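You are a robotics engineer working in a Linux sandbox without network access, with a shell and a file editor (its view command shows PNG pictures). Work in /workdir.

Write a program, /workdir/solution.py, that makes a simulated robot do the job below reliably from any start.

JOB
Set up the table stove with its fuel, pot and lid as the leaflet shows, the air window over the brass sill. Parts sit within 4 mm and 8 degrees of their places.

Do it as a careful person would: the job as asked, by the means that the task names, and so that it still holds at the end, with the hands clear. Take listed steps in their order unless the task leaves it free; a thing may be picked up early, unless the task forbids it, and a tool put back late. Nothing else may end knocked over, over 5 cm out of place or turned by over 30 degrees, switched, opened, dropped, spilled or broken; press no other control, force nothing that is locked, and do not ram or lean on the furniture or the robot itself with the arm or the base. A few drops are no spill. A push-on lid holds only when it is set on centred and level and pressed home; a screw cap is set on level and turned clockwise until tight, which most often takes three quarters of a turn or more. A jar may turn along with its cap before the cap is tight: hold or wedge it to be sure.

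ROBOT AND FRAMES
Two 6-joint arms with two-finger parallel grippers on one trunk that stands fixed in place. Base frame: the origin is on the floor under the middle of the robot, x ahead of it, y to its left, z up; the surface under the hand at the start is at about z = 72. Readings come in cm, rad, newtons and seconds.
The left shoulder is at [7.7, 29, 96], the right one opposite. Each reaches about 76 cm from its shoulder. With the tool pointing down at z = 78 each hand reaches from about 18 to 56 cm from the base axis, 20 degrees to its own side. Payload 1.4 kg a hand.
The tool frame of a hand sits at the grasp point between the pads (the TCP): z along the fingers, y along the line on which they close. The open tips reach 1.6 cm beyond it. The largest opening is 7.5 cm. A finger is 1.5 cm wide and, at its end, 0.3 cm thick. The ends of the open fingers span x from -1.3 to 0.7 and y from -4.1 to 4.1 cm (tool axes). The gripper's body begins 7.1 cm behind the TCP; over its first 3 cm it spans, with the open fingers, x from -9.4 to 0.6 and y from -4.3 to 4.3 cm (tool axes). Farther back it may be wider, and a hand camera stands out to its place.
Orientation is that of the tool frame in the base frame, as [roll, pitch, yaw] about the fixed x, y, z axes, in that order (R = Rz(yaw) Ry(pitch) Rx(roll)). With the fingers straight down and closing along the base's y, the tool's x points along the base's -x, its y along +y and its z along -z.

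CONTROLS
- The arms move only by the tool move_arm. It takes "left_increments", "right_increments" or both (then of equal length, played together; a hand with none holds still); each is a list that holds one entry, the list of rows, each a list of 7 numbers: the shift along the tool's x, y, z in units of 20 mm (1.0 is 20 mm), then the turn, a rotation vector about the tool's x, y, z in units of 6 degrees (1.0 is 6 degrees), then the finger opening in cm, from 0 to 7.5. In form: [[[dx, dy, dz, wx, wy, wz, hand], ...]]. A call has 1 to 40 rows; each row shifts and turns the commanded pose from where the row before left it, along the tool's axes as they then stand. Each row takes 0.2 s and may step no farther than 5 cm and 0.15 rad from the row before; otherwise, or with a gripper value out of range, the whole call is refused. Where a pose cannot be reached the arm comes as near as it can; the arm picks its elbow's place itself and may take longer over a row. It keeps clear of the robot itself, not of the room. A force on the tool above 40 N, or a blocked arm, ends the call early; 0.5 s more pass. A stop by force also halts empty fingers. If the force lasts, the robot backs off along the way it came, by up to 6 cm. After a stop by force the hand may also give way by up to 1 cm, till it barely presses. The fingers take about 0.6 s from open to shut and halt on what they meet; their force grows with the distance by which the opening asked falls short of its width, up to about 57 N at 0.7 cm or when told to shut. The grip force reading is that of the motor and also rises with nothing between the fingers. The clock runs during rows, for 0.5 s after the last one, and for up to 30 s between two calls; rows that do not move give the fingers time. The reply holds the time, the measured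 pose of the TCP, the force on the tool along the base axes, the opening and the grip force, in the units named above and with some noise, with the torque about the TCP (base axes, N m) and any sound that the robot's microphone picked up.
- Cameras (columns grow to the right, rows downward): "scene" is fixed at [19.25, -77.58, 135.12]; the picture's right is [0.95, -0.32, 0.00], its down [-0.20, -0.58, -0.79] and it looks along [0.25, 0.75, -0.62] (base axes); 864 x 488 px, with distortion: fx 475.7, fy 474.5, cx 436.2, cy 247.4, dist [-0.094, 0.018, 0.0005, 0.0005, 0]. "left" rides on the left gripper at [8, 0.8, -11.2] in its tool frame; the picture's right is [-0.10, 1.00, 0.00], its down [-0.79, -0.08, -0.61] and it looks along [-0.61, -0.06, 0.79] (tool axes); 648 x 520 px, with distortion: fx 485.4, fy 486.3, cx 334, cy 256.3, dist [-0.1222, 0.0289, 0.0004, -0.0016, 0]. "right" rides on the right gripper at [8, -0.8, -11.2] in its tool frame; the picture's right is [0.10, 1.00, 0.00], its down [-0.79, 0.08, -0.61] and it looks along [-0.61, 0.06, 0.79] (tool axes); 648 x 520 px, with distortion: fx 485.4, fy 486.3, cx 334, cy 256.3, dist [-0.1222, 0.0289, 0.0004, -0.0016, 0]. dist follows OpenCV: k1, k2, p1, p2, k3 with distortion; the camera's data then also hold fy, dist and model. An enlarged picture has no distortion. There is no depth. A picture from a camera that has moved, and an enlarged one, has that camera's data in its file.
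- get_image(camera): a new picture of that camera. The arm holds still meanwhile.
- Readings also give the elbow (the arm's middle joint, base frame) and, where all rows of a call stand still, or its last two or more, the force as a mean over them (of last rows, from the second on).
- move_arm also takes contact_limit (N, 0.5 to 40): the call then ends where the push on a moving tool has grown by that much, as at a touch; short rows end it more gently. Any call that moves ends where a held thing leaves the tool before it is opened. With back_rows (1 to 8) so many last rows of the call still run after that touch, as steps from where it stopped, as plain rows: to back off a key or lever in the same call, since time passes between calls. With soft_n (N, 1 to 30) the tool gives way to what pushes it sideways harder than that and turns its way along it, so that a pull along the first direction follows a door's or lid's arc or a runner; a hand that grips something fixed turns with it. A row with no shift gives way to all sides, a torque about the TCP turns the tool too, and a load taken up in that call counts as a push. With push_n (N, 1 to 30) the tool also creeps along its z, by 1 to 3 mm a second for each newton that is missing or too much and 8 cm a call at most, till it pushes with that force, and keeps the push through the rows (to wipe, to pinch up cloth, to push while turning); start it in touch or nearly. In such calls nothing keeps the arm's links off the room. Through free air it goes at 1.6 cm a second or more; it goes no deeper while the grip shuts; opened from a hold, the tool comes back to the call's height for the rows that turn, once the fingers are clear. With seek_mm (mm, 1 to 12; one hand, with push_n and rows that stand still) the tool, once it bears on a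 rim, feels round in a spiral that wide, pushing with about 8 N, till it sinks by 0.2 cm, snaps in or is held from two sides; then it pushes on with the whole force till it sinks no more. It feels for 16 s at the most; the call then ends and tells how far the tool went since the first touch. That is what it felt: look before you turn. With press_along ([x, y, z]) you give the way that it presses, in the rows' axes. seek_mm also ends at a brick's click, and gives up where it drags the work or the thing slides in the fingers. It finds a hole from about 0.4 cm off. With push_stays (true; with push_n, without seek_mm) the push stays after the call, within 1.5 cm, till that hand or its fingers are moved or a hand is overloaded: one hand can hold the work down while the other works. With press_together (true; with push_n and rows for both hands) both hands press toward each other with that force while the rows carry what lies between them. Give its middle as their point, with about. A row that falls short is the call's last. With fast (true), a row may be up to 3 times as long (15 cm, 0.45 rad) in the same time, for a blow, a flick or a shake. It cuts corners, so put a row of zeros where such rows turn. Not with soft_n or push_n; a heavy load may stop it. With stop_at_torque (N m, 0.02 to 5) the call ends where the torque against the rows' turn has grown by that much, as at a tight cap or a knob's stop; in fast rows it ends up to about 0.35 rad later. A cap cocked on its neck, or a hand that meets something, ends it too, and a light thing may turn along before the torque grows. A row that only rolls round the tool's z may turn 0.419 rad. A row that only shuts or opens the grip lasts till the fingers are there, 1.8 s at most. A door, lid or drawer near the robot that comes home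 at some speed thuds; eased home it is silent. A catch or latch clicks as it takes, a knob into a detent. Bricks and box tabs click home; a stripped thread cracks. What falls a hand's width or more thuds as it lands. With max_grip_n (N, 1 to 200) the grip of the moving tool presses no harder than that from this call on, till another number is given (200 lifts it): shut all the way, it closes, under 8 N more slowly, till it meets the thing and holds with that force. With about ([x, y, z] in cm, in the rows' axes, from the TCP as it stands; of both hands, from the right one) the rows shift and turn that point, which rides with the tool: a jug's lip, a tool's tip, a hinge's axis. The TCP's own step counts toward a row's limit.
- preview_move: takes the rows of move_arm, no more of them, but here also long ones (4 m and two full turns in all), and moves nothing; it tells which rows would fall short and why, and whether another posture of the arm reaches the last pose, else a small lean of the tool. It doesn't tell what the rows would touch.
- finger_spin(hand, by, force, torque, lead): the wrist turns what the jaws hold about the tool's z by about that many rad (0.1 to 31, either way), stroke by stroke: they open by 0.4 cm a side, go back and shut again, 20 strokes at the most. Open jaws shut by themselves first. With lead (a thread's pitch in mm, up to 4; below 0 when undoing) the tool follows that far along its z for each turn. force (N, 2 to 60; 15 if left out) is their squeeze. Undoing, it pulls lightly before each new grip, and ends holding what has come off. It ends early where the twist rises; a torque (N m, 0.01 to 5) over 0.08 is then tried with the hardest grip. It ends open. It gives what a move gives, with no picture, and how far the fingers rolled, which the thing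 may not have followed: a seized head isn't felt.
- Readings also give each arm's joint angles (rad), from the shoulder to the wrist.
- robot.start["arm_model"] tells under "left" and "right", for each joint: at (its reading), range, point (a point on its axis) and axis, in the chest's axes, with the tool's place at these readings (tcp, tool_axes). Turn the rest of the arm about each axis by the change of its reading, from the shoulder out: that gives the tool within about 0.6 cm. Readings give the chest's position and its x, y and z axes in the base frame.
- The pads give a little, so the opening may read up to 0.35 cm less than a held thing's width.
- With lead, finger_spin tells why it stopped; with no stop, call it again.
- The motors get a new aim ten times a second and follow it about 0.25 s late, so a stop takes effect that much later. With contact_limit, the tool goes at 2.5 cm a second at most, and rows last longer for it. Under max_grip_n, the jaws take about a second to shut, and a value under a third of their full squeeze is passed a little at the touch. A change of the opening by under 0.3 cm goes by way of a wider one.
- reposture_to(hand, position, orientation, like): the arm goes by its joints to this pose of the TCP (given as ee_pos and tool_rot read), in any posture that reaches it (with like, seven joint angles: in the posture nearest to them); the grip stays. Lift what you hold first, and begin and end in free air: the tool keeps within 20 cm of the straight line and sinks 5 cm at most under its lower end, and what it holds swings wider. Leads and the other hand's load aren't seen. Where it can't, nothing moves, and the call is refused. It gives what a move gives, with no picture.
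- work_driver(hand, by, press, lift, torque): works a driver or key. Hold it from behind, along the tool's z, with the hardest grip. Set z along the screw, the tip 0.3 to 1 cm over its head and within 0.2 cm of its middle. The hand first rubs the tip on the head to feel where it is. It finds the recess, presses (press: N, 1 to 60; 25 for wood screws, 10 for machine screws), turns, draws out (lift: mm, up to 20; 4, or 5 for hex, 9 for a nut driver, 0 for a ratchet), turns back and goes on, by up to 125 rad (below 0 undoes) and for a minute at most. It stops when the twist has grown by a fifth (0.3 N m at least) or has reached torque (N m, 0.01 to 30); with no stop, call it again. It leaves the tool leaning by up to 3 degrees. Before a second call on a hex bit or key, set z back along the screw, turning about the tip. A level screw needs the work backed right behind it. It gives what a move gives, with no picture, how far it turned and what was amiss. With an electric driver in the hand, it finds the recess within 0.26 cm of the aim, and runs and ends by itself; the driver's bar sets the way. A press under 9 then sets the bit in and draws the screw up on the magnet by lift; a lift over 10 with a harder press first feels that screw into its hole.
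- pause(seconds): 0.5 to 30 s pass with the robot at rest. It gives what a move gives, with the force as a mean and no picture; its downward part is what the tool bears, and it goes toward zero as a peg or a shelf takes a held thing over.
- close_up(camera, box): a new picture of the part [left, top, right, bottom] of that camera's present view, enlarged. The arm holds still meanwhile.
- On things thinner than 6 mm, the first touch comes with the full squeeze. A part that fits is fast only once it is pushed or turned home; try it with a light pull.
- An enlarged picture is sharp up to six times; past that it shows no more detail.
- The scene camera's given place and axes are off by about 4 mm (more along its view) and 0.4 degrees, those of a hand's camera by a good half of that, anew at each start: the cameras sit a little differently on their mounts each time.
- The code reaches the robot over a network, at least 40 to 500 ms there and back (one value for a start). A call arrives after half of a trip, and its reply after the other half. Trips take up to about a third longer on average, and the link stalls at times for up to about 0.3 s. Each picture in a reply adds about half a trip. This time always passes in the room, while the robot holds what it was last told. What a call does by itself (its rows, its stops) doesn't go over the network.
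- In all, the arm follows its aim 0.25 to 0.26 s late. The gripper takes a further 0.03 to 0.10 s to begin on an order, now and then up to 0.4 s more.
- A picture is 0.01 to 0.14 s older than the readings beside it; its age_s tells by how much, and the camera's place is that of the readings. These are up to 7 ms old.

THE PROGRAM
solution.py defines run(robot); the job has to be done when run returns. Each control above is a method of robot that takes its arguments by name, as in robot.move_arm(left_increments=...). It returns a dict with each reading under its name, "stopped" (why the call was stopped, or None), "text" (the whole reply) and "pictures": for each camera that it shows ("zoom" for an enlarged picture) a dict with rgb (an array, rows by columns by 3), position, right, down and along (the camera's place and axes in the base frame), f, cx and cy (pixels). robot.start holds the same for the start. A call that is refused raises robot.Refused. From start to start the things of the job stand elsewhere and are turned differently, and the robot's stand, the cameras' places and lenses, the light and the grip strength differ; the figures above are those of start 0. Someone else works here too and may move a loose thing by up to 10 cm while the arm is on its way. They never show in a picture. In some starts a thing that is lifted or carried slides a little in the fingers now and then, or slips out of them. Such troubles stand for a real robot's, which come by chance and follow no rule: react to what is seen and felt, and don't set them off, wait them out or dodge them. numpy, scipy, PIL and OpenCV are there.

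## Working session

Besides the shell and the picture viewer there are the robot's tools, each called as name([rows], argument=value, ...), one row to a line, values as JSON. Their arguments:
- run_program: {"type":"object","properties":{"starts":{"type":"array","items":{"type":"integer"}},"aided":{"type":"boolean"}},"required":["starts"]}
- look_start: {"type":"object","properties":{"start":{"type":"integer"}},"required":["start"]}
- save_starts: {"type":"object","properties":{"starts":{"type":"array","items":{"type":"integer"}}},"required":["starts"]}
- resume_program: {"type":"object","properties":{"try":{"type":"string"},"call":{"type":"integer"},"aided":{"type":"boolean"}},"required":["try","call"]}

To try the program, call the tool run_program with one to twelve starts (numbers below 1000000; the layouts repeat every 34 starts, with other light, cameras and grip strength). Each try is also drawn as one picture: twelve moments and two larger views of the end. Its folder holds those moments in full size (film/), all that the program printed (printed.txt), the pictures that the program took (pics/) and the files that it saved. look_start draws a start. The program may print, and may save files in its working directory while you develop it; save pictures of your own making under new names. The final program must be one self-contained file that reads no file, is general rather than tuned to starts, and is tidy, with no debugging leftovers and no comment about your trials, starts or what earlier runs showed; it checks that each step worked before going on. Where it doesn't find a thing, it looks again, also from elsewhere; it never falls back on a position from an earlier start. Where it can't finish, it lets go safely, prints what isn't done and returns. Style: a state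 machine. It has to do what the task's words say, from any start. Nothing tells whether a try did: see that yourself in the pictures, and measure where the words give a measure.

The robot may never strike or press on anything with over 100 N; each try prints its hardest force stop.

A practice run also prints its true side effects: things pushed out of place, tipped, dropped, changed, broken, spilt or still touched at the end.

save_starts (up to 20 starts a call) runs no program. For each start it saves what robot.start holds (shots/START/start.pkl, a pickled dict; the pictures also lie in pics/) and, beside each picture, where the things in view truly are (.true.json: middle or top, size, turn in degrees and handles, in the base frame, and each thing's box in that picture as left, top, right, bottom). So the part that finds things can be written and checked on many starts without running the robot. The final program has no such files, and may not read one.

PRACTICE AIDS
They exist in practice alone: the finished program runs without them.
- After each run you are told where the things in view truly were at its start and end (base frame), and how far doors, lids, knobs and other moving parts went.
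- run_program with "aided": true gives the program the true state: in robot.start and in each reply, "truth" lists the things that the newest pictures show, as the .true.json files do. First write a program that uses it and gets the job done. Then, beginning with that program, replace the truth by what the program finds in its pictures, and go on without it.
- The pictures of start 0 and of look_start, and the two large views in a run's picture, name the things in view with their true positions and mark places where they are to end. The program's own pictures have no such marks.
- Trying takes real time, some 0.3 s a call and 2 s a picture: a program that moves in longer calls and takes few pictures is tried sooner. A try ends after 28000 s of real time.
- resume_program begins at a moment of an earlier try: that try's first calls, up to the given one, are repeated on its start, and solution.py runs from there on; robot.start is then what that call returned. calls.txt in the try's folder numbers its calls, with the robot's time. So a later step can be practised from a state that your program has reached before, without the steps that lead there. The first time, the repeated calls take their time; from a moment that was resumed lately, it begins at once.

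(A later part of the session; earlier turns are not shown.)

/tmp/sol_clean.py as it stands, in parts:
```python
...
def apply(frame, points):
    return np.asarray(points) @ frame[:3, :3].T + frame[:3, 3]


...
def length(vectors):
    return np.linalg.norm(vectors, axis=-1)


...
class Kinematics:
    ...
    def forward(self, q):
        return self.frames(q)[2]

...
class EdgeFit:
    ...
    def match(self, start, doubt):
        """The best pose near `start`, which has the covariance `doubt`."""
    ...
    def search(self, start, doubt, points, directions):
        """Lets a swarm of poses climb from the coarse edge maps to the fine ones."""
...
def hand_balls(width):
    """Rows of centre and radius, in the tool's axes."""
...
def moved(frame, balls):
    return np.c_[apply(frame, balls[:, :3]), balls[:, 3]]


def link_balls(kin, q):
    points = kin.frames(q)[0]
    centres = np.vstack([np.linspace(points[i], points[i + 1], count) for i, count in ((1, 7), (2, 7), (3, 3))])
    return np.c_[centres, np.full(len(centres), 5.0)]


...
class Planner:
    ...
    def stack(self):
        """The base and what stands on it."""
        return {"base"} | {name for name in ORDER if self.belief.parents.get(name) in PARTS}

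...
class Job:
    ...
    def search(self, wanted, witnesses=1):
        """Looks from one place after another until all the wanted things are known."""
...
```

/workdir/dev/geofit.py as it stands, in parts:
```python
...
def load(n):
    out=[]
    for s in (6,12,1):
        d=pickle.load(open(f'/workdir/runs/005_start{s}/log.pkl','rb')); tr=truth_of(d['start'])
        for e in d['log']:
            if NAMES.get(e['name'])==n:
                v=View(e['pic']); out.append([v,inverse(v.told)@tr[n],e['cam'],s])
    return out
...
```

```bash
cd /workdir; export OMP_NUM_THREADS=1 OPENBLAS_NUM_THREADS=1; cat > dev/t_guard3.py <<'E'
import sys; sys.path.insert(0,'/tmp')
from sol_clean import *
import pickle
from scipy.optimize import least_squares
np.set_printoptions(precision=1,suppress=True,linewidth=200)
D,K=pickle.load(open('/tmp/guardD.pkl','rb'))
Ts=np.array([K[s].forward(q) for s,q,*_ in D]); hit=np.array([d[3] for d in D]); sg=np.array([1 if d[0]=='left' else -1 for d in D])
HB=np.array([moved(T,hand_balls(d[2])) for T,d in zip(Ts,D)]); LB=np.array([link_balls(K[s],q) for s,q,*_ in D])
def box(P,lo,hi):
    d=np.maximum(lo-P,P-hi); return length(d.clip(0))+d.max(-1).clip(max=0)
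def body(P,p):
    a=box(P,np.array([-8,-p[3],p[1]]),np.array([p[0],p[3],p[2]]))
    r=np.hypot(P[...,0]-7.7,np.abs(P[...,1])-29)-p[4]; h=P[...,2]-p[5]
    b=np.hypot(r.clip(0),h.clip(0))+np.maximum(r,h).clip(max=0); b=np.where(P[...,2]<84,99,b)
    return np.minimum(a,b)
def gaps(p):
    cam=Ts[:,:3,3]+np.einsum('nij,nj->ni',Ts[:,:3,:3],np.c_[np.full(len(sg),p[6]),sg*p[7],np.full(len(sg),p[8])])
    g=body(HB[...,:3],p)-HB[...,3]
    return np.c_[g[:,:56].min(1)-p[10],g[:,56:68].min(1)-p[11],g[:,68:73].min(1)-p[12],body(cam,p)-p[9],(body(LB[:,7:,:3],p)-p[13]).min(1)]
p0=np.array([15.5,79,85.5,44,4,100,8.5,0,-11.9,2.7,1,1,1,4.])
def res(p):
    g=gaps(p).min(1); return np.r_[np.where(hit,g,g.clip(max=0)),.05*(p-p0),(p[0]-15.5)*3]
r=least_squares(res,p0,loss='soft_l1',f_scale=.3); p=r.x; print(p.round(2).tolist())
G=gaps(p); g=G.min(1); w=G.argmin(1)
for k in range(5): print(k,(hit&(w==k)).sum(),np.percentile(g[hit&(w==k)],[0,5,25,50,75,95,100]) if (hit&(w==k)).any() else '',g[~hit&(w==k)].min() if (~hit&(w==k)).any() else '')
for i in np.flatnonzero(hit&(np.abs(g)>1.0)): print(D[i][0],w[i],'%.1f'%g[i],Ts[i,:3,3],apply(Ts[i],[8.5,0,-11.9]),D[i][1]*10)
E
python3 dev/t_guard3.py
```

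```text
[18.78, 77.83, 88.33, 44.91, 6.7, 105.42, 8.28, 0.81, -12.21, -0.8, -1.78, -2.11, -2.95, 0.42]
0 139 [-0.7 -0.6 -0.3 -0.   0.4  1.1  2.1] -0.38239851818275006
1 147 [-1.6 -1.1 -0.3 -0.   0.3  0.9  1.3] -0.255434226335137
2 7 [-0.5 -0.5 -0.3  0.   0.1  0.2  0.2] 0.27252167270777106
3 159 [-1.7 -0.5 -0.2 -0.   0.2  0.4  2.2] 0.3145358519756347
4 16 [-0.9 -0.8 -0.5  0.2  0.8  1.4  2.2] -0.5419044955748098
left 1 -1.1 [24.4  2.3 76.3] [16.6 14.7 76. ] [  9.7   5.3  28.3 -11.9  15.4  -0.2]
left 4 1.0 [32.   1.3 75.6] [21.3 10.9 73.2] [  8.9   7.5  26.6 -13.9  17.1   0.7]
left 1 1.0 [23.1  0.3 74.7] [30.6 12.6 77.3] [  8.1   5.6  22.7   0.7   8.3 -12.2]
left 1 -1.3 [19.5 45.1 77.7] [ 8.3 47.1 86.8] [ -8.5   0.7  26.7   2.6  13.4 -10.1]
left 0 1.4 [18.  35.5 89.5] [ 20.3  26.4 100.7] [-6.5 -5.1 25.3 10.9 16.4 11.7]
left 3 2.2 [22.9 16.9 91.2] [ 8.4 17.9 89.4] [12.2 -7.3 28.1  4.2 25.   8.2]
left 3 -1.7 [25.3 35.4 89. ] [12.4 28.6 89.7] [ -0.6 -10.2  29.2   3.9  19.    2.7]
left 1 -1.0 [22.  46.1 76.8] [10.1 51.6 83.2] [ -9.6   1.9  26.1   2.5  10.8 -13.7]
left 0 1.0 [21.7 -9.7 82.6] [21.4  1.7 91.7] [11.9  6.3 16.1  6.4 14.8 -3.4]
left 4 2.2 [23.4 15.8 87.6] [ 9.5 19.8 89.4] [ 9.4 -6.4 28.3  2.4 20.4  4.8]
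left 0 1.1 [20.2 10.9 86.9] [28.4 22.2 91.4] [  6.6  -0.6  23.7   8.1   9.3 -15.3]
left 1 -1.3 [23.7 30.6 74.5] [16.4 43.2 75.6] [ -6.2   3.7  28.1   0.7   7.  -17.2]
left 0 1.7 [14.6 40.1 89.8] [ 20.6  33.2 101.2] [-11.1  -5.   25.1  11.   16.2  11.7]
left 3 -1.2 [18.2 44.1 99. ] [ 12.8  30.6 100.6] [-5.5 -9.2 24.6  8.8 20.3  4.6]
left 1 -1.2 [20.5 41.8 77.8] [ 9.2 45.5 86.3] [ -7.4  -0.1  27.5   2.4  12.9 -10.3]
left 3 1.5 [16.4 39.  90.1] [  6.7  35.5 100.4] [-6.8 -5.  25.   9.9 15.2 -3.2]
left 1 -1.2 [24.3 -7.6 74. ] [15.5  4.1 74.9] [11.8  6.7 24.  -8.  17.6  1.6]
left 0 1.1 [21.7 30.9 83.3] [21.1 43.9 89.8] [ -3.   -2.1  26.3   8.5  11.  -18.5]
left 0 1.0 [18.1 45.9 87.3] [10.2 48.6 99.4] [ -7.2  -1.   23.6   8.9  15.9 -10.4]
left 4 1.1 [30.1 -0.7 74.5] [21.4 11.  72.7] [  8.9   7.6  26.3 -13.2  15.3  -0.2]
left 1 1.1 [21.6 -4.8 75.8] [30.4  6.9 75.4] [  8.6   6.6  21.4   0.5   6.3 -12.1]
left 1 1.3 [24.3  7.3 79.1] [32.5 15.7 87.8] [  8.6   3.3  22.4   5.5  12.6 -14.8]
left 1 -1.1 [20.3 48.9 80.3] [19.  34.4 82.2] [-6.2 -1.2 29.4 -2.9 21.6  6.6]
left 0 1.1 [21.1  0.6 83.9] [19.9  9.  95.9] [11.4  5.  17.7  8.7 15.7 -3. ]
left 0 1.1 [21.1 13.9 84.6] [23.2 28.4 83.6] [  2.5  -1.5  27.4   3.8   5.6 -13.7]
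left 0 1.1 [ 20.4 -17.2  86.4] [22.6 -2.9 84.3] [11.3  4.7 21.2 -4.6 10.5 -3. ]
left 3 1.5 [21.8 36.9 92.8] [ 8.4 35.6 98.6] [-5.3 -7.6 25.4  8.5 13.5 -3.8]
right 1 -1.4 [ 24.4 -31.3  75.4] [ 15.  -42.5  75.5] [ -7.    3.3  28.7  -0.5   6.3 -15.9]
right 0 1.2 [ 20.8 -21.5  86.1] [ 24.4 -31.3  96.3] [  6.1  -3.   25.5   8.5  14.  -13.2]
right 3 1.8 [ 27.3 -35.5  97.3] [ 12.7 -34.2  97.8] [-4.  -9.2 25.9  5.8 13.2 -2. ]
right 1 -1.6 [ 17.4 -27.9  93.6] [  7.2 -20.1 100.6] [ 4.4 -8.  24.8 12.4 19.7 10.5]
right 0 1.3 [21.   2.3 83.5] [ 24.8 -11.4  86.7] [ 9.7  2.  23.2  0.9 10.3 -7.3]
right 0 1.3 [ 22.  -39.6  82.5] [ 21.4 -28.1  91.4] [-5.2 -1.9 26.4  5.4 18.1  9.8]
right 0 2.1 [ 18.1 -47.   87. ] [  9.  -36.8  92.1] [-9.9 -5.8 27.4  3.9 14.9 -1.2]
right 1 1.1 [ 24.5 -31.4  80.5] [ 27.6 -22.7  91.8] [-2.5 -0.8 26.6  5.7 16.3 16.6]
```

```bash
cd /workdir; export OMP_NUM_THREADS=1 OPENBLAS_NUM_THREADS=1; sed -i 's/(p\[0\]-15.5)\*3\]/(p[0]-15.5)*300]/; s/np.abs(g)>1.0/g>1.0/' dev/t_guard3.py; python3 dev/t_guard3.py; sed -n 1,75p dev/src/b_shape.py | grep -n "class\|def " ; grep -n "def distance" -A12 dev/src/b_shape.py;  grep -n "def roof" -A14 dev/src/b_shape.py
```

```text
[15.5, 80.86, 85.31, 42.22, 3.37, 102.16, 8.07, 0.77, -12.41, 2.68, 1.69, 1.23, 0.39, 4.23]
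0 158 [-1.  -0.8 -0.4 -0.   0.5  1.5  2. ] -0.4924442936337685
1 128 [-1.6 -1.1 -0.3 -0.   0.5  1.3  1.5] -0.296133975883494
2 5 [-0.5 -0.4 -0.1 -0.1  0.2  0.4  0.5] 1.8484389809294766
3 163 [-1.8 -0.5 -0.2 -0.   0.2  0.7  2.3] 0.29322713407289225
4 14 [-0.6 -0.6 -0.3  0.2  1.   1.3  1.3] -1.0342637861458046
left 1 1.1 [ 25.9 -10.5  75.8] [21.2  3.1 73.1] [ 10.6   7.8  24.1 -11.8  14.2  -0.7]
left 4 1.2 [32.   1.3 75.6] [21.3 10.9 73.2] [  8.9   7.5  26.6 -13.9  17.1   0.7]
left 1 1.1 [23.1  0.3 74.7] [30.6 12.6 77.3] [  8.1   5.6  22.7   0.7   8.3 -12.2]
left 4 1.2 [26.5 -2.3 74.1] [22.5 11.6 72.2] [  8.7   7.8  26.2 -13.   12.   -2.1]
left 1 1.4 [26.3 21.1 79.6] [31.8 28.9 90.7] [  5.4   0.9  25.3   5.2  14.8 -16.5]
left 0 1.5 [20.8  2.9 79.8] [28.4 15.4 79.6] [  7.    3.5  24.3   1.4   6.2 -13. ]
left 1 1.4 [25.7 -4.3 78.8] [32.6  4.  88.6] [ 10.7   6.5  17.3   6.8  13.7 -11.9]
left 3 2.0 [22.9 16.9 91.2] [ 8.4 17.9 89.4] [12.2 -7.3 28.1  4.2 25.   8.2]
left 0 1.2 [21.3 -5.3 84.7] [27.6  2.1 95.6] [ 12.2   5.5  16.4   9.   14.8 -10.6]
left 0 1.1 [24.3  9.4 82.6] [29.6 14.4 95.3] [ 10.6   2.5  22.2   6.9  16.7 -13.3]
left 0 1.7 [21.7 -9.7 82.6] [21.4  1.7 91.7] [11.9  6.3 16.1  6.4 14.8 -3.4]
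left 3 2.1 [23.4 15.8 87.6] [ 9.5 19.8 89.4] [ 9.4 -6.4 28.3  2.4 20.4  4.8]
left 0 1.1 [20.2 10.9 86.9] [28.4 22.2 91.4] [  6.6  -0.6  23.7   8.1   9.3 -15.3]
left 1 1.5 [23.6 17.7 77.2] [30.  29.7 82.7] [  3.7   2.2  25.6   4.3  10.1 -17.1]
left 0 1.1 [21.6  5.3 83.6] [28.8 13.  93.7] [ 10.5   2.2  21.6   7.1  13.9 -12.7]
left 1 1.2 [25.3 -8.9 77.6] [30.9  1.  86.8] [11.1  7.7 15.7  6.4 13.5 -9.6]
left 0 1.3 [14.6 40.1 89.8] [ 20.6  33.2 101.2] [-11.1  -5.   25.1  11.   16.2  11.7]
left 1 1.1 [22.9 43.  75.3] [28.4 29.5 76.7] [-1.9  4.3 25.6  3.7 24.1 18.6]
left 3 1.1 [16.4 32.3 97.4] [  5.   27.7 105.3] [-1.8 -8.6 23.4 12.8 16.5  1.9]
left 3 1.3 [16.4 39.  90.1] [  6.7  35.5 100.4] [-6.8 -5.  25.   9.9 15.2 -3.2]
left 0 1.8 [21.7 30.9 83.3] [21.1 43.9 89.8] [ -3.   -2.1  26.3   8.5  11.  -18.5]
left 0 1.0 [25.  13.7 77.8] [29.7 24.3 86.7] [  6.9   2.3  24.5   3.8  12.9 -12.9]
left 0 1.3 [18.1 45.9 87.3] [10.2 48.6 99.4] [ -7.2  -1.   23.6   8.9  15.9 -10.4]
left 4 1.3 [30.1 -0.7 74.5] [21.4 11.  72.7] [  8.9   7.6  26.3 -13.2  15.3  -0.2]
left 0 1.4 [21.6 -4.8 75.8] [30.4  6.9 75.4] [  8.6   6.6  21.4   0.5   6.3 -12.1]
left 0 1.2 [24.3  7.3 79.1] [32.5 15.7 87.8] [  8.6   3.3  22.4   5.5  12.6 -14.8]
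left 1 1.3 [21.7 -6.8 82.7] [24.2  7.6 83.1] [ 9.8  3.3 23.6 -3.1  9.9 -5.2]
left 1 1.3 [24.4 -9.9 78.1] [28.1  1.  87.1] [11.3  7.6 15.8  6.  13.7 -7.5]
left 0 1.7 [21.1  0.6 83.9] [19.9  9.  95.9] [11.4  5.  17.7  8.7 15.7 -3. ]
left 0 1.8 [21.1 13.9 84.6] [23.2 28.4 83.6] [  2.5  -1.5  27.4   3.8   5.6 -13.7]
left 0 1.6 [ 20.4 -17.2  86.4] [22.6 -2.9 84.3] [11.3  4.7 21.2 -4.6 10.5 -3. ]
left 3 1.3 [21.8 36.9 92.8] [ 8.4 35.6 98.6] [-5.3 -7.6 25.4  8.5 13.5 -3.8]
right 1 1.4 [24.7  9.7 76.9] [31.5 -1.1 84. ] [ 10.7   7.4  16.7   5.   11.9 -10.2]
right 0 1.6 [ 20.8 -21.5  86.1] [ 24.4 -31.3  96.3] [  6.1  -3.   25.5   8.5  14.  -13.2]
right 4 1.3 [27.6 29.  74. ] [20.8 16.2 72. ] [12.5 11.4 14.6 -5.4 17.2  0.8]
right 3 1.6 [ 27.3 -35.5  97.3] [ 12.7 -34.2  97.8] [-4.  -9.2 25.9  5.8 13.2 -2. ]
right 0 1.8 [21.   2.3 83.5] [ 24.8 -11.4  86.7] [ 9.7  2.  23.2  0.9 10.3 -7.3]
right 0 2.0 [ 22.  -39.6  82.5] [ 21.4 -28.1  91.4] [-5.2 -1.9 26.4  5.4 18.1  9.8]
right 3 2.3 [ 18.1 -47.   87. ] [  9.  -36.8  92.1] [-9.9 -5.8 27.4  3.9 14.9 -1.2]
right 0 1.2 [ 24.5 -31.4  80.5] [ 27.6 -22.7  91.8] [-2.5 -0.8 26.6  5.7 16.3 16.6]
right 1 1.3 [22.9 -7.  82.3] [ 18.9 -20.5  86.1] [ 8.3 -0.6 26.9 -1.2 12.8 -3.7]
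right 0 1.0 [ 19.8 -39.9  87.6] [ 22.9 -32.2  99.7] [-8.7 -2.5 24.7  9.3 15.6 10.8]
right 1 1.3 [ 21.8 -10.6  82.6] [ 23.5 -25.1  84.2] [ 5.3 -0.9 27.3  0.8  8.2 -9.9]
12:class Convex:
15:    def __init__(self, corners, radius=0.0):
19:    def distance(self, points):
22:    def hides(self, eye, points, grow=0.0):
30:    def edges(self):
42:    def outline(self, eye):
46:def solid(corners, quarter=0, radius=0.0):
50:def block(xs, ys, zs, quarter=0, radius=0.0):
54:class Lathe:
57:    def __init__(self, profile, smooth=()):
62:    def distance(self, points):
72:    def hides(self, eye, points, grow=0.0):
19:    def distance(self, points):
20-        return (points @ self.planes[:, :3].T + self.planes[:, 3]).max(axis=-1)
21-
22-    def hides(self, eye, points, grow=0.0):
23-        start = self.planes[:, :3] @ eye + self.planes[:, 3] - grow
24-        slope = (points - eye) @ self.planes[:, :3].T
25-        crossing = -start / np.where(np.abs(slope) < 1e-9, 1e-9, slope)
26-        enter = np.where(slope <= -1e-9, crossing, 0).max(axis=1)
27-        leave = np.where(slope > -1e-9, crossing, 1).min(axis=1)
28-        return np.maximum(enter, 0) < np.minimum(leave, 1)
29-
30-    def edges(self):
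31-        """Rows of point, the two face normals, the rounding, and whether it shows as a crease."""
--
62:    def distance(self, points):
63-        flat = np.stack([length(points[..., :2]), points[..., 2]], axis=-1)[..., None, :]
64-        rel = flat - self.profile
65-        along = np.clip((rel * self.steps).sum(-1) / (self.steps ** 2).sum(-1), 0, 1)
66-        gap = length(rel - along[..., None] * self.steps).min(axis=-1)
67-        rise = np.where(self.steps[:, 1] == 0, 1e-12, self.steps[:, 1])
68-        level = rel[..., 1] / rise
69-        crossings = ((level >= 0) & (level < 1) & (level * self.steps[:, 0] > rel[..., 0])).sum(axis=-1)
70-        return np.where(crossings % 2 == 1, -gap, gap)
71-
72-    def hides(self, eye, points, grow=0.0):
73-        ray, hidden = points - eye, np.zeros(len(points), bool)
74-        for (radius, height), (out, up) in zip(self.profile, self.steps):
--
151:    def distance(self, points):
152-        """How far the points lie outside; for those well away, a lower bound."""
153-        gap = length(np.maximum(np.abs(points - self.middle) - self.half_size, 0))
154-        near = gap < 5
155-        if near.any():
156-            exact = np.min([piece.distance(points[near]) for piece in self.solids], axis=0)
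157-            gap[near] = np.where(gap[near] > 0, np.maximum(gap[near], exact), exact)
158-        return gap
159-
160-    def roof(self, points, grow):
161-        """How far the points must rise to leave the shape's hull, grown by `grow`."""
162-        sides, roofs = ((self.points @ normals.T).max(axis=0) + grow[..., None] - points @ normals.T
163-                        for normals in (SIDE_NORMALS, ROOF_NORMALS))
160:    def roof(self, points, grow):
161-        """How far the points must rise to leave the shape's hull, grown by `grow`."""
162-        sides, roofs = ((self.points @ normals.T).max(axis=0) + grow[..., None] - points @ normals.T
163-                        for normals in (SIDE_NORMALS, ROOF_NORMALS))
164-        return np.where(sides.min(axis=-1) > 0, (roofs / ROOF_NORMALS[:, 2]).min(axis=-1), 0)
165-
166-    def hides(self, eye, points, grow=0.0):
167-        hidden = passes_through(eye, points, self.middle[None], self.extent + grow)
168-        if hidden.any():
169-            hidden[hidden] = np.any([piece.hides(eye, points[hidden], grow) for piece in self.solids], axis=0)
170-        return hidden
171-
172-    def edges_from(self, eye):
173-        """Points and directions of the edges that the eye can see."""
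174-        first, second = self.rows[:, 3:6], self.rows[:, 6:9]
```

```bash
cd /workdir; export OMP_NUM_THREADS=1 OPENBLAS_NUM_THREADS=1; cat > dev/t_guard4.py <<'E'
import sys; sys.path.insert(0,'/tmp')
from sol_clean import *
import pickle
from scipy.optimize import least_squares
np.set_printoptions(precision=1,suppress=True,linewidth=200)
D,K=pickle.load(open('/tmp/guardD.pkl','rb'))
D=[d for d in D if K[d[0]].forward(d[1])[2,3]<88]
Ts=np.array([K[s].forward(q) for s,q,*_ in D]); hit=np.array([d[3] for d in D]); sg=np.array([1 if d[0]=='left' else -1 for d in D]); op=np.array([d[2] for d in D])
HB=np.array([moved(T,hand_balls(d[2])) for T,d in zip(Ts,D)]); LB=np.array([link_balls(K[s],q) for s,q,*_ in D])
def box(P,lo,hi):
    d=np.maximum(lo-P,P-hi); return length(d.clip(0))+d.max(-1).clip(max=0)
def body(P,p): return box(P,np.array([-8,-p[2],p[0]]),np.array([15.5,p[2],p[1]]))
def W(l): return Ts[:,None,:3,3]+np.einsum('nij,nkj->nki',Ts[:,:3,:3],l)
def gaps(p):
    cam=W(np.c_[np.full(len(sg),p[3]),sg*p[4],np.full(len(sg),p[5])][:,None])[:,0]
    g=body(HB[...,:3],p)-HB[...,3]
    out=[g[:,:24].min(1)-p[7],g[:,24:56].min(1)-p[8],body(cam,p)-p[6],(body(LB[:,7:,:3],p)-p[9]).min(1)]
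    for x,y,z,r,k in p[10:].reshape(-1,5):
        l=np.stack([np.c_[np.full(len(sg),x),s*(y+k*(op-5)),np.full(len(sg),z)] for s in(-1,0,1)],1)
        out.append(body(W(l),p).min(1)-r)
    return np.array(out).T
p0=np.array([80.9,85.3,42.2,8.07,.8,-12.4,2.7,1,1,4.2,-8,4,-8.3,3.2,0,-.8,4,-8.3,3.2,0,-4.4,1,-13,4.5,0,-8,4,-6,2.5,0])
def res(p):
    g=gaps(p).min(1); return np.r_[np.where(hit,g,g.clip(max=0)),.1*(p-p0)]
r=least_squares(res,p0,loss='soft_l1',f_scale=.5); p=r.x; print(p[:10].round(2).tolist()); print(p[10:].reshape(-1,5).round(2).tolist())
G=gaps(p); g=G.min(1); w=G.argmin(1)
for k in range(G.shape[1]): print(k,(hit&(w==k)).sum(),np.percentile(g[hit&(w==k)],[0,5,25,50,75,95,100]) if (hit&(w==k)).any() else '',g[~hit&(w==k)].min() if (~hit&(w==k)).any() else '')
for i in np.flatnonzero(hit&(g>.9)): print(D[i][0],w[i],'%.1f'%g[i],op[i],Ts[i,:3,3],apply(Ts[i],[8.5,0,-11.9]),D[i][1]*10)
E
python3 dev/t_guard4.py
```

```text
[79.62, 84.83, 42.82, 8.5, 0.88, -11.94, 2.51, 1.66, 1.36, 4.76]
[[-7.76, 4.74, -9.01, 2.56, -0.02], [-1.7, 3.53, -3.89, 3.97, -0.05], [-4.71, 1.21, -13.05, 3.22, -0.42], [-8.25, 4.89, -5.52, 2.32, -0.0]]
0 54 [-0.7 -0.6 -0.4 -0.2  0.5  1.1  3.3] 0.07158669349305091
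1 38 [-0.5 -0.3 -0.2 -0.   0.1  0.6  0.7] 1.3453781075458824
2 148 [-0.6 -0.3 -0.1 -0.   0.1  0.3  2.1] -0.00639026015464772
3 20 [-0.8 -0.7 -0.4 -0.1  0.7  1.1  1.1] 0.8546431910841727
4 10 [-0.1 -0.1 -0.1  0.   0.   0.1  0.1] 0.8956784990485316
5 100 [-1.  -0.6 -0.2  0.   0.2  0.6  5.9] -0.11034757799313333
6 1 [-0. -0. -0. -0. -0. -0. -0.] 
7 58 [-0.5 -0.2 -0.1  0.   0.1  0.2  0.4] 0.1057204857654166
left 3 0.9 5.0 [ 25.9 -10.5  75.8] [21.2  3.1 73.1] [ 10.6   7.8  24.1 -11.8  14.2  -0.7]
left 3 1.1 5.0 [32.   1.3 75.6] [21.3 10.9 73.2] [  8.9   7.5  26.6 -13.9  17.1   0.7]
left 3 1.1 5.0 [26.5 -2.3 74.1] [22.5 11.6 72.2] [  8.7   7.8  26.2 -13.   12.   -2.1]
left 0 1.0 5.0 [20.3 29.9 85.9] [ 9.2 39.  88.7] [ -5.7  -8.1  28.6   8.    8.6 -11.5]
left 2 1.3 7.0 [23.8 34.2 80.8] [11.8 31.1 88.6] [-2.3 -3.  28.3  2.3 15.8  0.2]
left 2 2.1 7.0 [23.4 15.8 87.6] [ 9.5 19.8 89.4] [ 9.4 -6.4 28.3  2.4 20.4  4.8]
left 0 1.3 2.5 [20.2 10.9 86.9] [28.4 22.2 91.4] [  6.6  -0.6  23.7   8.1   9.3 -15.3]
left 0 0.9 2.5 [19.5 -4.4 87.5] [27.3  2.6 97.7] [ 12.3   4.3  17.    9.4  14.1 -11.7]
left 5 5.9 5.0 [25.2 35.5 85.3] [13.7 31.4 93.2] [-2.7 -3.5 26.4  4.8 16.   0.6]
left 0 1.0 2.5 [18.1 45.9 87.3] [10.2 48.6 99.4] [ -7.2  -1.   23.6   8.9  15.9 -10.4]
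left 3 1.1 5.0 [30.1 -0.7 74.5] [21.4 11.  72.7] [  8.9   7.6  26.3 -13.2  15.3  -0.2]
left 5 1.2 2.5 [ 20.4 -17.2  86.4] [22.6 -2.9 84.3] [11.3  4.7 21.2 -4.6 10.5 -3. ]
right 5 1.6 2.5 [ 20.8 -21.5  86.1] [ 24.4 -31.3  96.3] [  6.1  -3.   25.5   8.5  14.  -13.2]
right 3 0.9 7.0 [27.6 29.  74. ] [20.8 16.2 72. ] [12.5 11.4 14.6 -5.4 17.2  0.8]
right 0 3.3 5.0 [ 18.1 -47.   87. ] [  9.  -36.8  92.1] [-9.9 -5.8 27.4  3.9 14.9 -1.2]
right 0 1.2 2.5 [ 19.8 -39.9  87.6] [ 22.9 -32.2  99.7] [-8.7 -2.5 24.7  9.3 15.6 10.8]
```

```bash
cd /workdir; cat > dev/summ.py <<'E'
import sys,re,glob
for f in sorted(sum((glob.glob(f'/workdir/runs/{a}*/log.txt') for a in sys.argv[1:]),[])):
    out='';part=None;downs=0;t=0;last=''
    for l in open(f):
        m=re.match(r"([A-Z]+) \[(?:'(\w+)')?\] call (\d+) t=(\d+)",l)
        if m:
            if downs: out+=str(downs); downs=0
            if m[1]=='RELEASE' or m[1]=='ALIGN' and prev=='LOWER' or m[1]=='FIND' and prev=='CHECK': out+='(%s)'%last
            if m[2]!=part and m[1]!='SURVEY': out+='\n  %s@%s t%s:'%(m[2],m[3],m[4]); part=m[2]
            prev=m[1]; out+=' '+{'RELEASE':'rel','RECOVER':'RECOVER','RETIRE':'end'}.get(m[1],m[1][:2].lower())
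        elif l.startswith('  plan'): w=l.split(); out+='[%s %s %s t%s]'%(w[1][0],w[3],'' if w[5]=='True' else 'RELAY',w[7])
        elif 'down miss' in l: downs+=1
        elif l.startswith('  !!'): out+=' !!'+l[5:90].strip()+'!!'
        elif 'offs mean' in l: m=re.search(r'max xy (\S+) z (\S+)\.\.(\S+)',l); last='%s %s'%(m[1],m[3])
    print(f.split('/')[-2]+out)
E
python3 dev/summ.py 015_start0 015_start5 015_start7 015_start8 015_start9
```

```text
015_start0 su
  pan@11 t31: fi pl[r 0.49  t30] re gr1 li ca al2 lo(0.08 0.01) rel ch(0.05 -0.03)
  cup@39 t101: fi pl[l 1.08  t35] re gr1 li ca al6 lo(0.04 0.04) rel ch(0.02 0.02)
  tablet@71 t190: fi pl[l 0.77  t35] re gr1 li ca al3 lo(0.15 0.04) rel ch(0.11 -0.01)
  stove@100 t266: fi pl[l 1.40 RELAY t20] re gr1 li ca al3 lo(0.15 0.06) rel ch(0.15 0.06) fi pl[l 1.09  t35] re gr1 li ca al5 lo(0.08 0.02) rel ch(0.08 -0.02)
  trivet@161 t423: fi pl[l 0.95  t35] re gr1 li ca al6 lo(0.07 0.05) rel ch(0.08 0.05)
  pot@193 t507: fi pl[r 0.39  t30] re gr1 li ca al3 lo(0.11 -0.06) rel ch(0.08 -0.10)
  lid@222 t580: fi pl[l 3.90  t50] re gr1 li ca al4 lo(0.12 0.09) rel ch(0.26 -0.01)
  None@258 t671: fi end
015_start5 su
  pan@13 t35: fi pl[r 0.46  t30] re gr2 li ca al4 lo(0.02 -0.03) rel ch(0.03 -0.04)
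  cup@46 t106: fi pl[l 0.51  t20] re gr1 li ca al6 lo(0.30 -0.05) rel ch(0.08 0.02)
  tablet@78 t180: fi pl[l 0.48  t20] re gr1 li ca al7 lo(0.26 0.19) rel ch(0.14 0.04)
  stove@112 t262: fi pl[l 0.20  t20] re gr1 li ca al3 lo(0.06 0.04) rel ch(0.06 0.00)
  trivet@142 t320: fi pl[l 0.34  t20] re gr1 li ca al3 lo(0.07 0.05) rel ch(0.04 0.07)
  pot@171 t379: fi pl[r 0.29  t25] re gr1 li ca al2 lo(0.18 0.24) rel ch(0.07 -0.12)
  lid@199 t432: fi pl[l 1.57  t35] re gr1 li ca al3 lo(0.02 0.07) rel ch(0.10 0.06)
  None@228 t492: fi end
015_start7 su
  pan@11 t31: fi pl[r 0.44  t30] re gr1 li ca al3 lo(0.09 -0.03) rel ch(0.07 -0.03)
  cup@40 t107: fi pl[l 1.06  t40] re gr1 li ca al8 lo(0.07 0.05) rel ch(0.08 0.02)
  tablet@74 t203: fi pl[r 0.68  t35] re gr2 li ca al5 lo(0.07 0.17) rel ch(0.08 -0.01)
  stove@110 t306: fi pl[r 1.72  t45] re gr1 li ca al7 lo(0.08 0.04) rel ch(0.13 -0.04)
  trivet@144 t399: fi pl[r 0.99  t30] re gr1 li ca al7 lo(0.05 0.08) rel ch(0.03 0.04)
  pot@177 t490: fi pl[r 0.35  t25] re gr1 li ca al6 lo(0.10 -0.06) rel ch(0.12 -0.07)
  lid@221 t619: fi pl[r 4.52 RELAY t35] re gr2 li ca al4 lo(0.21 0.08) rel ch(0.21 0.08) fi pl[r 3.26  t65] re gr1 li ca al3 lo(0.07 0.12) rel ch(0.14 0.08)
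  None@289 t796: fi end
015_start8 su
  pan@13 t33: fi pl[l 0.88  t35] re gr1 li ca al7 lo(0.06 0.02) rel ch(0.06 -0.01)
  cup@46 t108: fi pl[r 1.37  t45] re !!Interrupted row 17 (row 17: the arm would meet the robot's body; short by 0.9 cm and!! RECOVER fi pl[l 1.28  t35] re gr1 li ca al3 lo(0.03 0.03) rel ch(0.04 0.04)
  tablet@81 t194: fi pl[l 0.72  t35] re gr1 li ca al6 lo(0.16 0.16) rel ch(0.08 0.07)
  stove@113 t268: fi pl[l 1.56 RELAY t15] re gr1 li ca al3 lo(0.12 -0.04) rel ch(0.12 -0.04) fi pl[r 0.78  t30] re gr1 li ca al6 lo(0.17 0.66) al9 lo(0.03 0.05) rel ch(0.03 0.02)
  trivet@191 t443: fi pl[r 0.71  t30] re gr1 li ca al8 lo(0.05 0.10) rel ch(0.06 0.04)
  pot@225 t521: fi pl[r 0.34  t25] re gr2 li ca al7 lo(0.09 -0.05) rel ch(0.12 -0.09)
  lid@260 t597: fi pl[r 4.37  t50] re gr1 li ca al4 lo(0.01 0.18) rel ch(0.10 0.12)
  None@297 t686: fi end
015_start9 su
  pan@11 t29: fi pl[r 0.15  t20] re gr1 li ca al6 lo(0.06 -0.07) rel ch(0.03 -0.04)
  cup@43 t105: fi pl[r 0.49  t20] re gr1 li ca al2 lo(0.03 0.12) rel ch(0.05 0.04)
  tablet@71 t167: fi pl[r 0.62  t35] re gr2 li ca al3 lo(0.21 0.13) rel ch(0.20 0.06)
  stove@102 t239: fi pl[l 1.01 RELAY t20] re gr1 li ca al3 lo(0.08 0.06) rel ch(0.08 0.06) fi pl[r 0.58  t25] re gr1 li ca al5 lo(0.10 0.07) rel ch(0.12 -0.01)
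  trivet@163 t378: fi pl[r 0.63  t20] re gr1 li ca al5 lo(0.05 0.08) rel ch(0.07 0.05)
  pot@194 t454: fi pl[r 0.22  t20] re gr1 li ca al4 lo(0.11 -0.10) rel ch(0.12 -0.09)
  lid@224 t520: fi pl[r 0.88  t25] re gr1 li ca al4 lo(0.11 0.00) rel ch(0.16 -0.11)
  None@255 t596: fi end
```

```bash
cd /workdir; for s in 0 9 7; do grep -A60 "ALIGN \['lid'\]" runs/015_start$s/log.txt | tail -22 | grep -v "down miss" | cut -c1-170; done; grep -A32 "ALIGN \['stove'\] call 1[4-9]" runs/015_start8/log.txt | grep -v "down miss"| cut -c1-170 | head -50
```

```text
ALIGN ['lid'] call 243 t=638 real=1381
   look 245 left f485 po0.58/0.4 li0.51/0.7   rel [ 0.09 -0.08 15.68] true [ 0.1 -0.1 15.7] tilt 0.4/1
   look 246 right f760 po0.64/0.5 li0.52/0.9   rel [ 0.08 -0.08 15.65] true [ 0.1 -0.1 15.7] tilt 0.6/1
   offs mean [-0.1  -0.15  0.09] max xy 0.18 z 0.08..0.09 trim [ -3.84  -4.42  13.04 -12.14  -4.43  -0.37] F [0.3, -1.4, 1.9]
   offs mean [ 0.07 -0.11  0.05] max xy 0.13 z 0.02..0.08 trim [ -5.    -4.65  14.47 -11.95  -6.96  -1.56] F [-0.1, 0.2, 1.8]
   offs mean [0.05 0.   0.18] max xy 0.05 z 0.16..0.19 trim [ -4.78  -4.69  16.78 -13.8   -6.87  -2.86] F [0.3, -0.1, 1.6]
LOWER ['lid'] call 249 t=658 real=1422
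   offs mean [0.05 0.   1.51] max xy 0.05 z 1.49..1.52 trim [ -4.78  -4.69  16.78 -13.8   -6.87  -2.86] F [0.3, -0.1, 1.6]
   look 252 left f485 li0.59/0.6   rel [ 0.21  0.08 14.46] true [ 0.2  0.1 14.5] tilt 0.4/0
   look 253 right f762 li0.58/0.8   rel [ 0.25  0.12 14.44] true [ 0.2  0.1 14.6] tilt 0.3/0
   offs mean [0.11 0.05 0.06] max xy 0.12 z 0.02..0.09 trim [ -4.78  -4.69  16.78 -13.8   -6.87  -2.86] F [-4.8, 0.9, -2.6]
RELEASE ['lid'] call 253 t=662 real=1442
CHECK ['lid'] call 256 t=671 real=1454
   look 257 left f485 li0.57/0.7 le0.59/0.2   rel [ 0.39  0.29 14.31] true [ 0.3  0.1 14.5] tilt 0.3/0
   look 258 right f1167 li0.49/0.9   rel [ 0.35  0.24 14.33] true [ 0.3  0.1 14.5] tilt 0.2/0
   offs mean [ 0.19  0.17 -0.03] max xy 0.26 z -0.05..-0.01 trim [ -4.78  -4.69  16.78 -13.8   -6.87  -2.86] F [1.3, -0.3, 0.6]
FIND [] call 258 t=671 real=1460
RETIRE [] call 258 t=671 real=1460
ALIGN ['lid'] call 240 t=567 real=1268
   look 242 right f485 li0.53/0.7 le0.82/0.3   rel [-0.22 -0.18 15.01] true [-0.3  0.  15.4] tilt 1.5/1
   look 243 left f874 po0.62/0.5 li0.54/0.9   rel [-0.16 -0.18 15.15] true [-0.3  0.  15.4] tilt 1.4/1
   offs mean [-0.14  0.03 -0.05] max xy 0.14 z -0.07..-0.02 trim [-1.63 -7.83  3.54 -9.23 -2.6   2.14] F [6.8, 4.1, 0.2]
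   offs mean [-0.12  0.09 -0.17] max xy 0.15 z -0.19..-0.16 trim [-2.64 -7.84  1.33 -7.67 -2.54  2.87] F [6.6, 4.1, -0.1]
   offs mean [-0.03  0.1  -0.09] max xy 0.10 z -0.09..-0.08 trim [-3.47 -7.5  -0.56 -5.53 -2.57  3.65] F [6.5, 3.7, 0.2]
LOWER ['lid'] call 246 t=584 real=1306
   offs mean [-0.03  0.1   1.24] max xy 0.10 z 1.24..1.25 trim [-3.47 -7.5  -0.56 -5.53 -2.57  3.65] F [6.5, 3.7, 0.2]
   look 249 right f485 li0.62/0.6 le0.82/0.3   rel [-0.29  0.06 14.15] true [-0.3  0.1 14.6] tilt 0.2/1
   look 250 left f874 po0.70/0.2 li0.59/0.8   rel [-0.23  0.02 14.28] true [-0.3  0.1 14.6] tilt 0.2/1
   offs mean [-0.11 -0.02 -0.02] max xy 0.11 z -0.05..0.00 trim [-3.47 -7.5  -0.56 -5.53 -2.57  3.65] F [2.9, 0.3, 1.1]
RELEASE ['lid'] call 250 t=588 real=1325
CHECK ['lid'] call 253 t=596 real=1340
   look 254 right f485 li0.68/0.6 le0.81/0.3   rel [-0.26 -0.01 14.1 ] true [-0.3  0.1 14.5] tilt 0.3/0
   look 255 left f1302 li0.52/0.9   rel [-0.24  0.01 14.11] true [-0.3  0.1 14.5] tilt 0.5/0
   offs mean [-0.15 -0.03 -0.16] max xy 0.16 z -0.22..-0.11 trim [-3.47 -7.5  -0.56 -5.53 -2.57  3.65] F [-1.3, -1.4, -1.2]
FIND [] call 255 t=596 real=1345
RETIRE [] call 255 t=596 real=1345
   look 274 right f485 po0.43/0.8 li0.53/1.0   rel [ 0.32  0.34 16.66] true [ 0.2  0.4 16.8] tilt 0.6/0
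   look 275 left f763 po0.63/0.6 li0.48/0.8   rel [ 0.32  0.26 16.71] true [ 0.2  0.4 16.8] tilt 0.6/0
ALIGN ['lid'] call 275 t=766 real=1458
   look 277 right f485 li0.52/1.0   rel [ 0.14  0.06 15.69] true [ 0.   0.3 15.8] tilt 0.1/0
   look 278 left f767 po0.64/0.5 li0.50/0.8   rel [ 0.12  0.15 15.68] true [ 0.   0.3 15.8] tilt 0.1/0
   offs mean [ 0.05  0.14 -0.03] max xy 0.15 z -0.03..-0.02 trim [-2.13  1.36 -4.2  10.26 -1.89 -6.5 ] F [9.1, 1.1, -0.8]
   offs mean [-0.07  0.01  0.02] max xy 0.07 z 0.00..0.04 trim [-2.42  0.61 -1.94  6.89 -2.26 -5.64] F [7.0, 0.1, -1.4]
LOWER ['lid'] call 280 t=783 real=1486
   offs mean [-0.07  0.01  1.35] max xy 0.07 z 1.33..1.37 trim [-2.42  0.61 -1.94  6.89 -2.26 -5.64] F [7.0, 0.1, -1.4]
   look 283 right f485 po0.68/0.6 li0.63/0.7   rel [ 0.12  0.05 14.46] true [ 0.   0.1 14.6] tilt 0.6/0
   look 284 left f767 li0.57/0.7   rel [ 0.12  0.03 14.46] true [ 0.   0.1 14.6] tilt 0.6/0
   offs mean [0.03 0.06 0.06] max xy 0.07 z 0.00..0.12 trim [-2.42  0.61 -1.94  6.89 -2.26 -5.64] F [8.3, -1.4, 2.3]
RELEASE ['lid'] call 284 t=787 real=1509
CHECK ['lid'] call 287 t=796 real=1522
   look 288 right f485 li0.62/0.5   rel [ 0.11  0.15 14.46] true [ 0.   0.1 14.5] tilt 0.5/0
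   look 289 left f1147 li0.48/0.9   rel [ 0.1   0.12 14.43] true [ 0.   0.1 14.5] tilt 0.3/0
   offs mean [0.01 0.14 0.04] max xy 0.14 z 0.00..0.08 trim [-2.42  0.61 -1.94  6.89 -2.26 -5.64] F [-4.0, -0.1, -1.7]
FIND [] call 289 t=796 real=1528
RETIRE [] call 289 t=796 real=1528
ALIGN ['stove'] call 158 t=367 real=813
   look 160 right f485 st0.57/0.5   rel [0.35 0.04 5.52] true [0.3 0.1 5.5] tilt 0.6/1
   look 161 left f756 ba0.35/0.5 st0.60/0.6 po0.56/0.3   rel [0.27 0.08 5.45] true [0.3 0.1 5.5] tilt 0.4/1
   offs mean [-0.07  0.2   0.03] max xy 0.24 z 0.03..0.03 trim [-1.42  0.97  8.51 -3.11 -3.13 -2.98] F [0.8, 0.3, -0.2]
   offs mean [-0.05  0.13  0.03] max xy 0.14 z 0.01..0.04 trim [-2.13  1.66  7.31 -2.   -2.92 -3.72] F [0.4, 1.2, -0.2]
   offs mean [-0.12  0.12 -0.05] max xy 0.17 z -0.07..-0.04 trim [-3.08  1.23  7.67 -2.88 -2.9  -4.45] F [0.7, 1.0, -0.8]
   offs mean [-0.11  0.25 -0.15] max xy 0.28 z -0.18..-0.12 trim [-4.64 -1.51 11.09 -5.53 -2.79 -5.98] F [-0.4, 1.2, -0.4]
   offs mean [-0.05  0.02 -0.12] max xy 0.06 z -0.15..-0.08 trim [-3.98 -2.68 11.56 -5.7  -0.68 -6.04] F [0.0, -0.1, -0.7]
LOWER ['stove'] call 166 t=391 real=868
   offs mean [-0.05  0.02  1.63] max xy 0.06 z 1.60..1.67 trim [-3.98 -2.68 11.56 -5.7  -0.68 -6.04] F [0.0, -0.1, -0.7]
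   look 169 right f485 st0.57/0.4   rel [0.   0.18 3.94] true [0.2 0.  4. ] tilt 0.2/0
   look 170 left f754 ba0.39/0.4 st0.63/0.6 po0.55/0.3   rel [ 0.14 -0.01  4.  ] true [0.2 0.  4. ] tilt 0.1/0
   offs mean [ 0.15 -0.01  0.65] max xy 0.17 z 0.63..0.66 trim [-3.98 -2.68 11.56 -5.7  -0.68 -6.04] F [-5.5, -3.0, -1.8]
ALIGN ['stove'] call 171 t=398 real=892
   look 173 right f485 st0.56/0.5   rel [ 0.01 -0.14  5.14] true [-0.1  0.1  5.1] tilt 0.2/0
   look 174 left f754 ba0.37/0.5 st0.62/0.6 po0.55/0.3   rel [-0.07 -0.08  5.07] true [-0.1  0.   5.1] tilt 0.3/0
   offs mean [0.04 0.27 0.05] max xy 0.29 z 0.01..0.09 trim [-4.68 -2.4  11.89 -5.32 -1.17 -6.68] F [0.0, 1.2, -0.6]
   offs mean [-0.04  0.1   0.05] max xy 0.11 z 0.05..0.06 trim [-5.16 -2.32 12.48 -6.04 -0.78 -7.16] F [0.5, 0.9, -0.5]
   offs mean [-0.23  0.02 -0.45] max xy 0.26 z -0.52..-0.38 trim [-5.19 -6.02 13.88 -7.36  1.08 -6.48] F [-2.4, -0.1, -1.2]
   offs mean [0.29 0.09 0.3 ] max xy 0.31 z 0.25..0.35 trim [-4.02 -6.65 18.35 -9.2   3.11 -6.54] F [-0.3, 0.3, -1.1]
   offs mean [0.   0.12 0.18] max xy 0.14 z 0.13..0.23 trim [-5.19 -3.42 14.04 -5.57  1.68 -8.54] F [0.6, -0.1, 0.0]
   offs mean [-0.08  0.2  -0.04] max xy 0.22 z -0.06..-0.03 trim [-7.14 -3.32 13.09 -4.34  0.1  -9.82] F [-0.1, 0.9, 0.6]
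   offs mean [-0.42 -0.09 -0.4 ] max xy 0.46 z -0.47..-0.34 trim [-8.04 -3.72  9.52 -4.13 -0.4  -9.23] F [-2.9, -0.2, -1.0]
   offs mean [0.24 0.22 0.06] max xy 0.35 z 0.01..0.11 trim [-7.86 -5.23 11.84 -2.25  1.56 -8.64] F [-0.3, 0.6, -0.6]
LOWER ['stove'] call 182 t=433 real=969
   offs mean [0.24 0.22 1.81] max xy 0.35 z 1.76..1.86 trim [-7.86 -5.23 11.84 -2.25  1.56 -8.64] F [-0.3, 0.6, -0.6]
   look 185 right f485 st0.54/0.4 ta0.79/0.3   rel [-0.03  0.04  3.38] true [0.1 0.  3.4] tilt 0.1/0
   look 186 left f754 ba0.39/0.4 st0.61/0.5 po0.57/0.2   rel [ 0.01 -0.03  3.38] true [0.1 0.  3.4] tilt 0.1/0
   offs mean [ 0.02 -0.02  0.03] max xy 0.03 z 0.02..0.05 trim [-7.86 -5.23 11.84 -2.25  1.56 -8.64] F [-2.8, -1.0, -1.4]
RELEASE ['stove'] call 186 t=436 real=985
CHECK ['stove'] call 189 t=443 real=995
   look 190 right f485 st0.60/0.6 cu0.54/0.3 ta0.68/0.7 le0.82/0.2   rel [0.02 0.02 3.35] true [0.1 0.  3.4] tilt 0.1/0
   look 191 left f954 ba0.35/0.3 st0.58/0.6 po0.57/0.4   rel [ 0.01 -0.01  3.35] true [0.1 0.  3.4] tilt 0.2/0
   offs mean [ 0.   -0.02  0.01] max xy 0.03 z -0.01..0.02 trim [-7.86 -5.23 11.84 -2.25  1.56 -8.64] F [3.0, 2.3, -0.3]
FIND ['trivet'] call 191 t=443 real=1000
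PLAN ['trivet'] call 191 t=443 real=1000
  plan right cost 0.71 final True tilt 30 goal [54.1  -3.45 81.  ]
```

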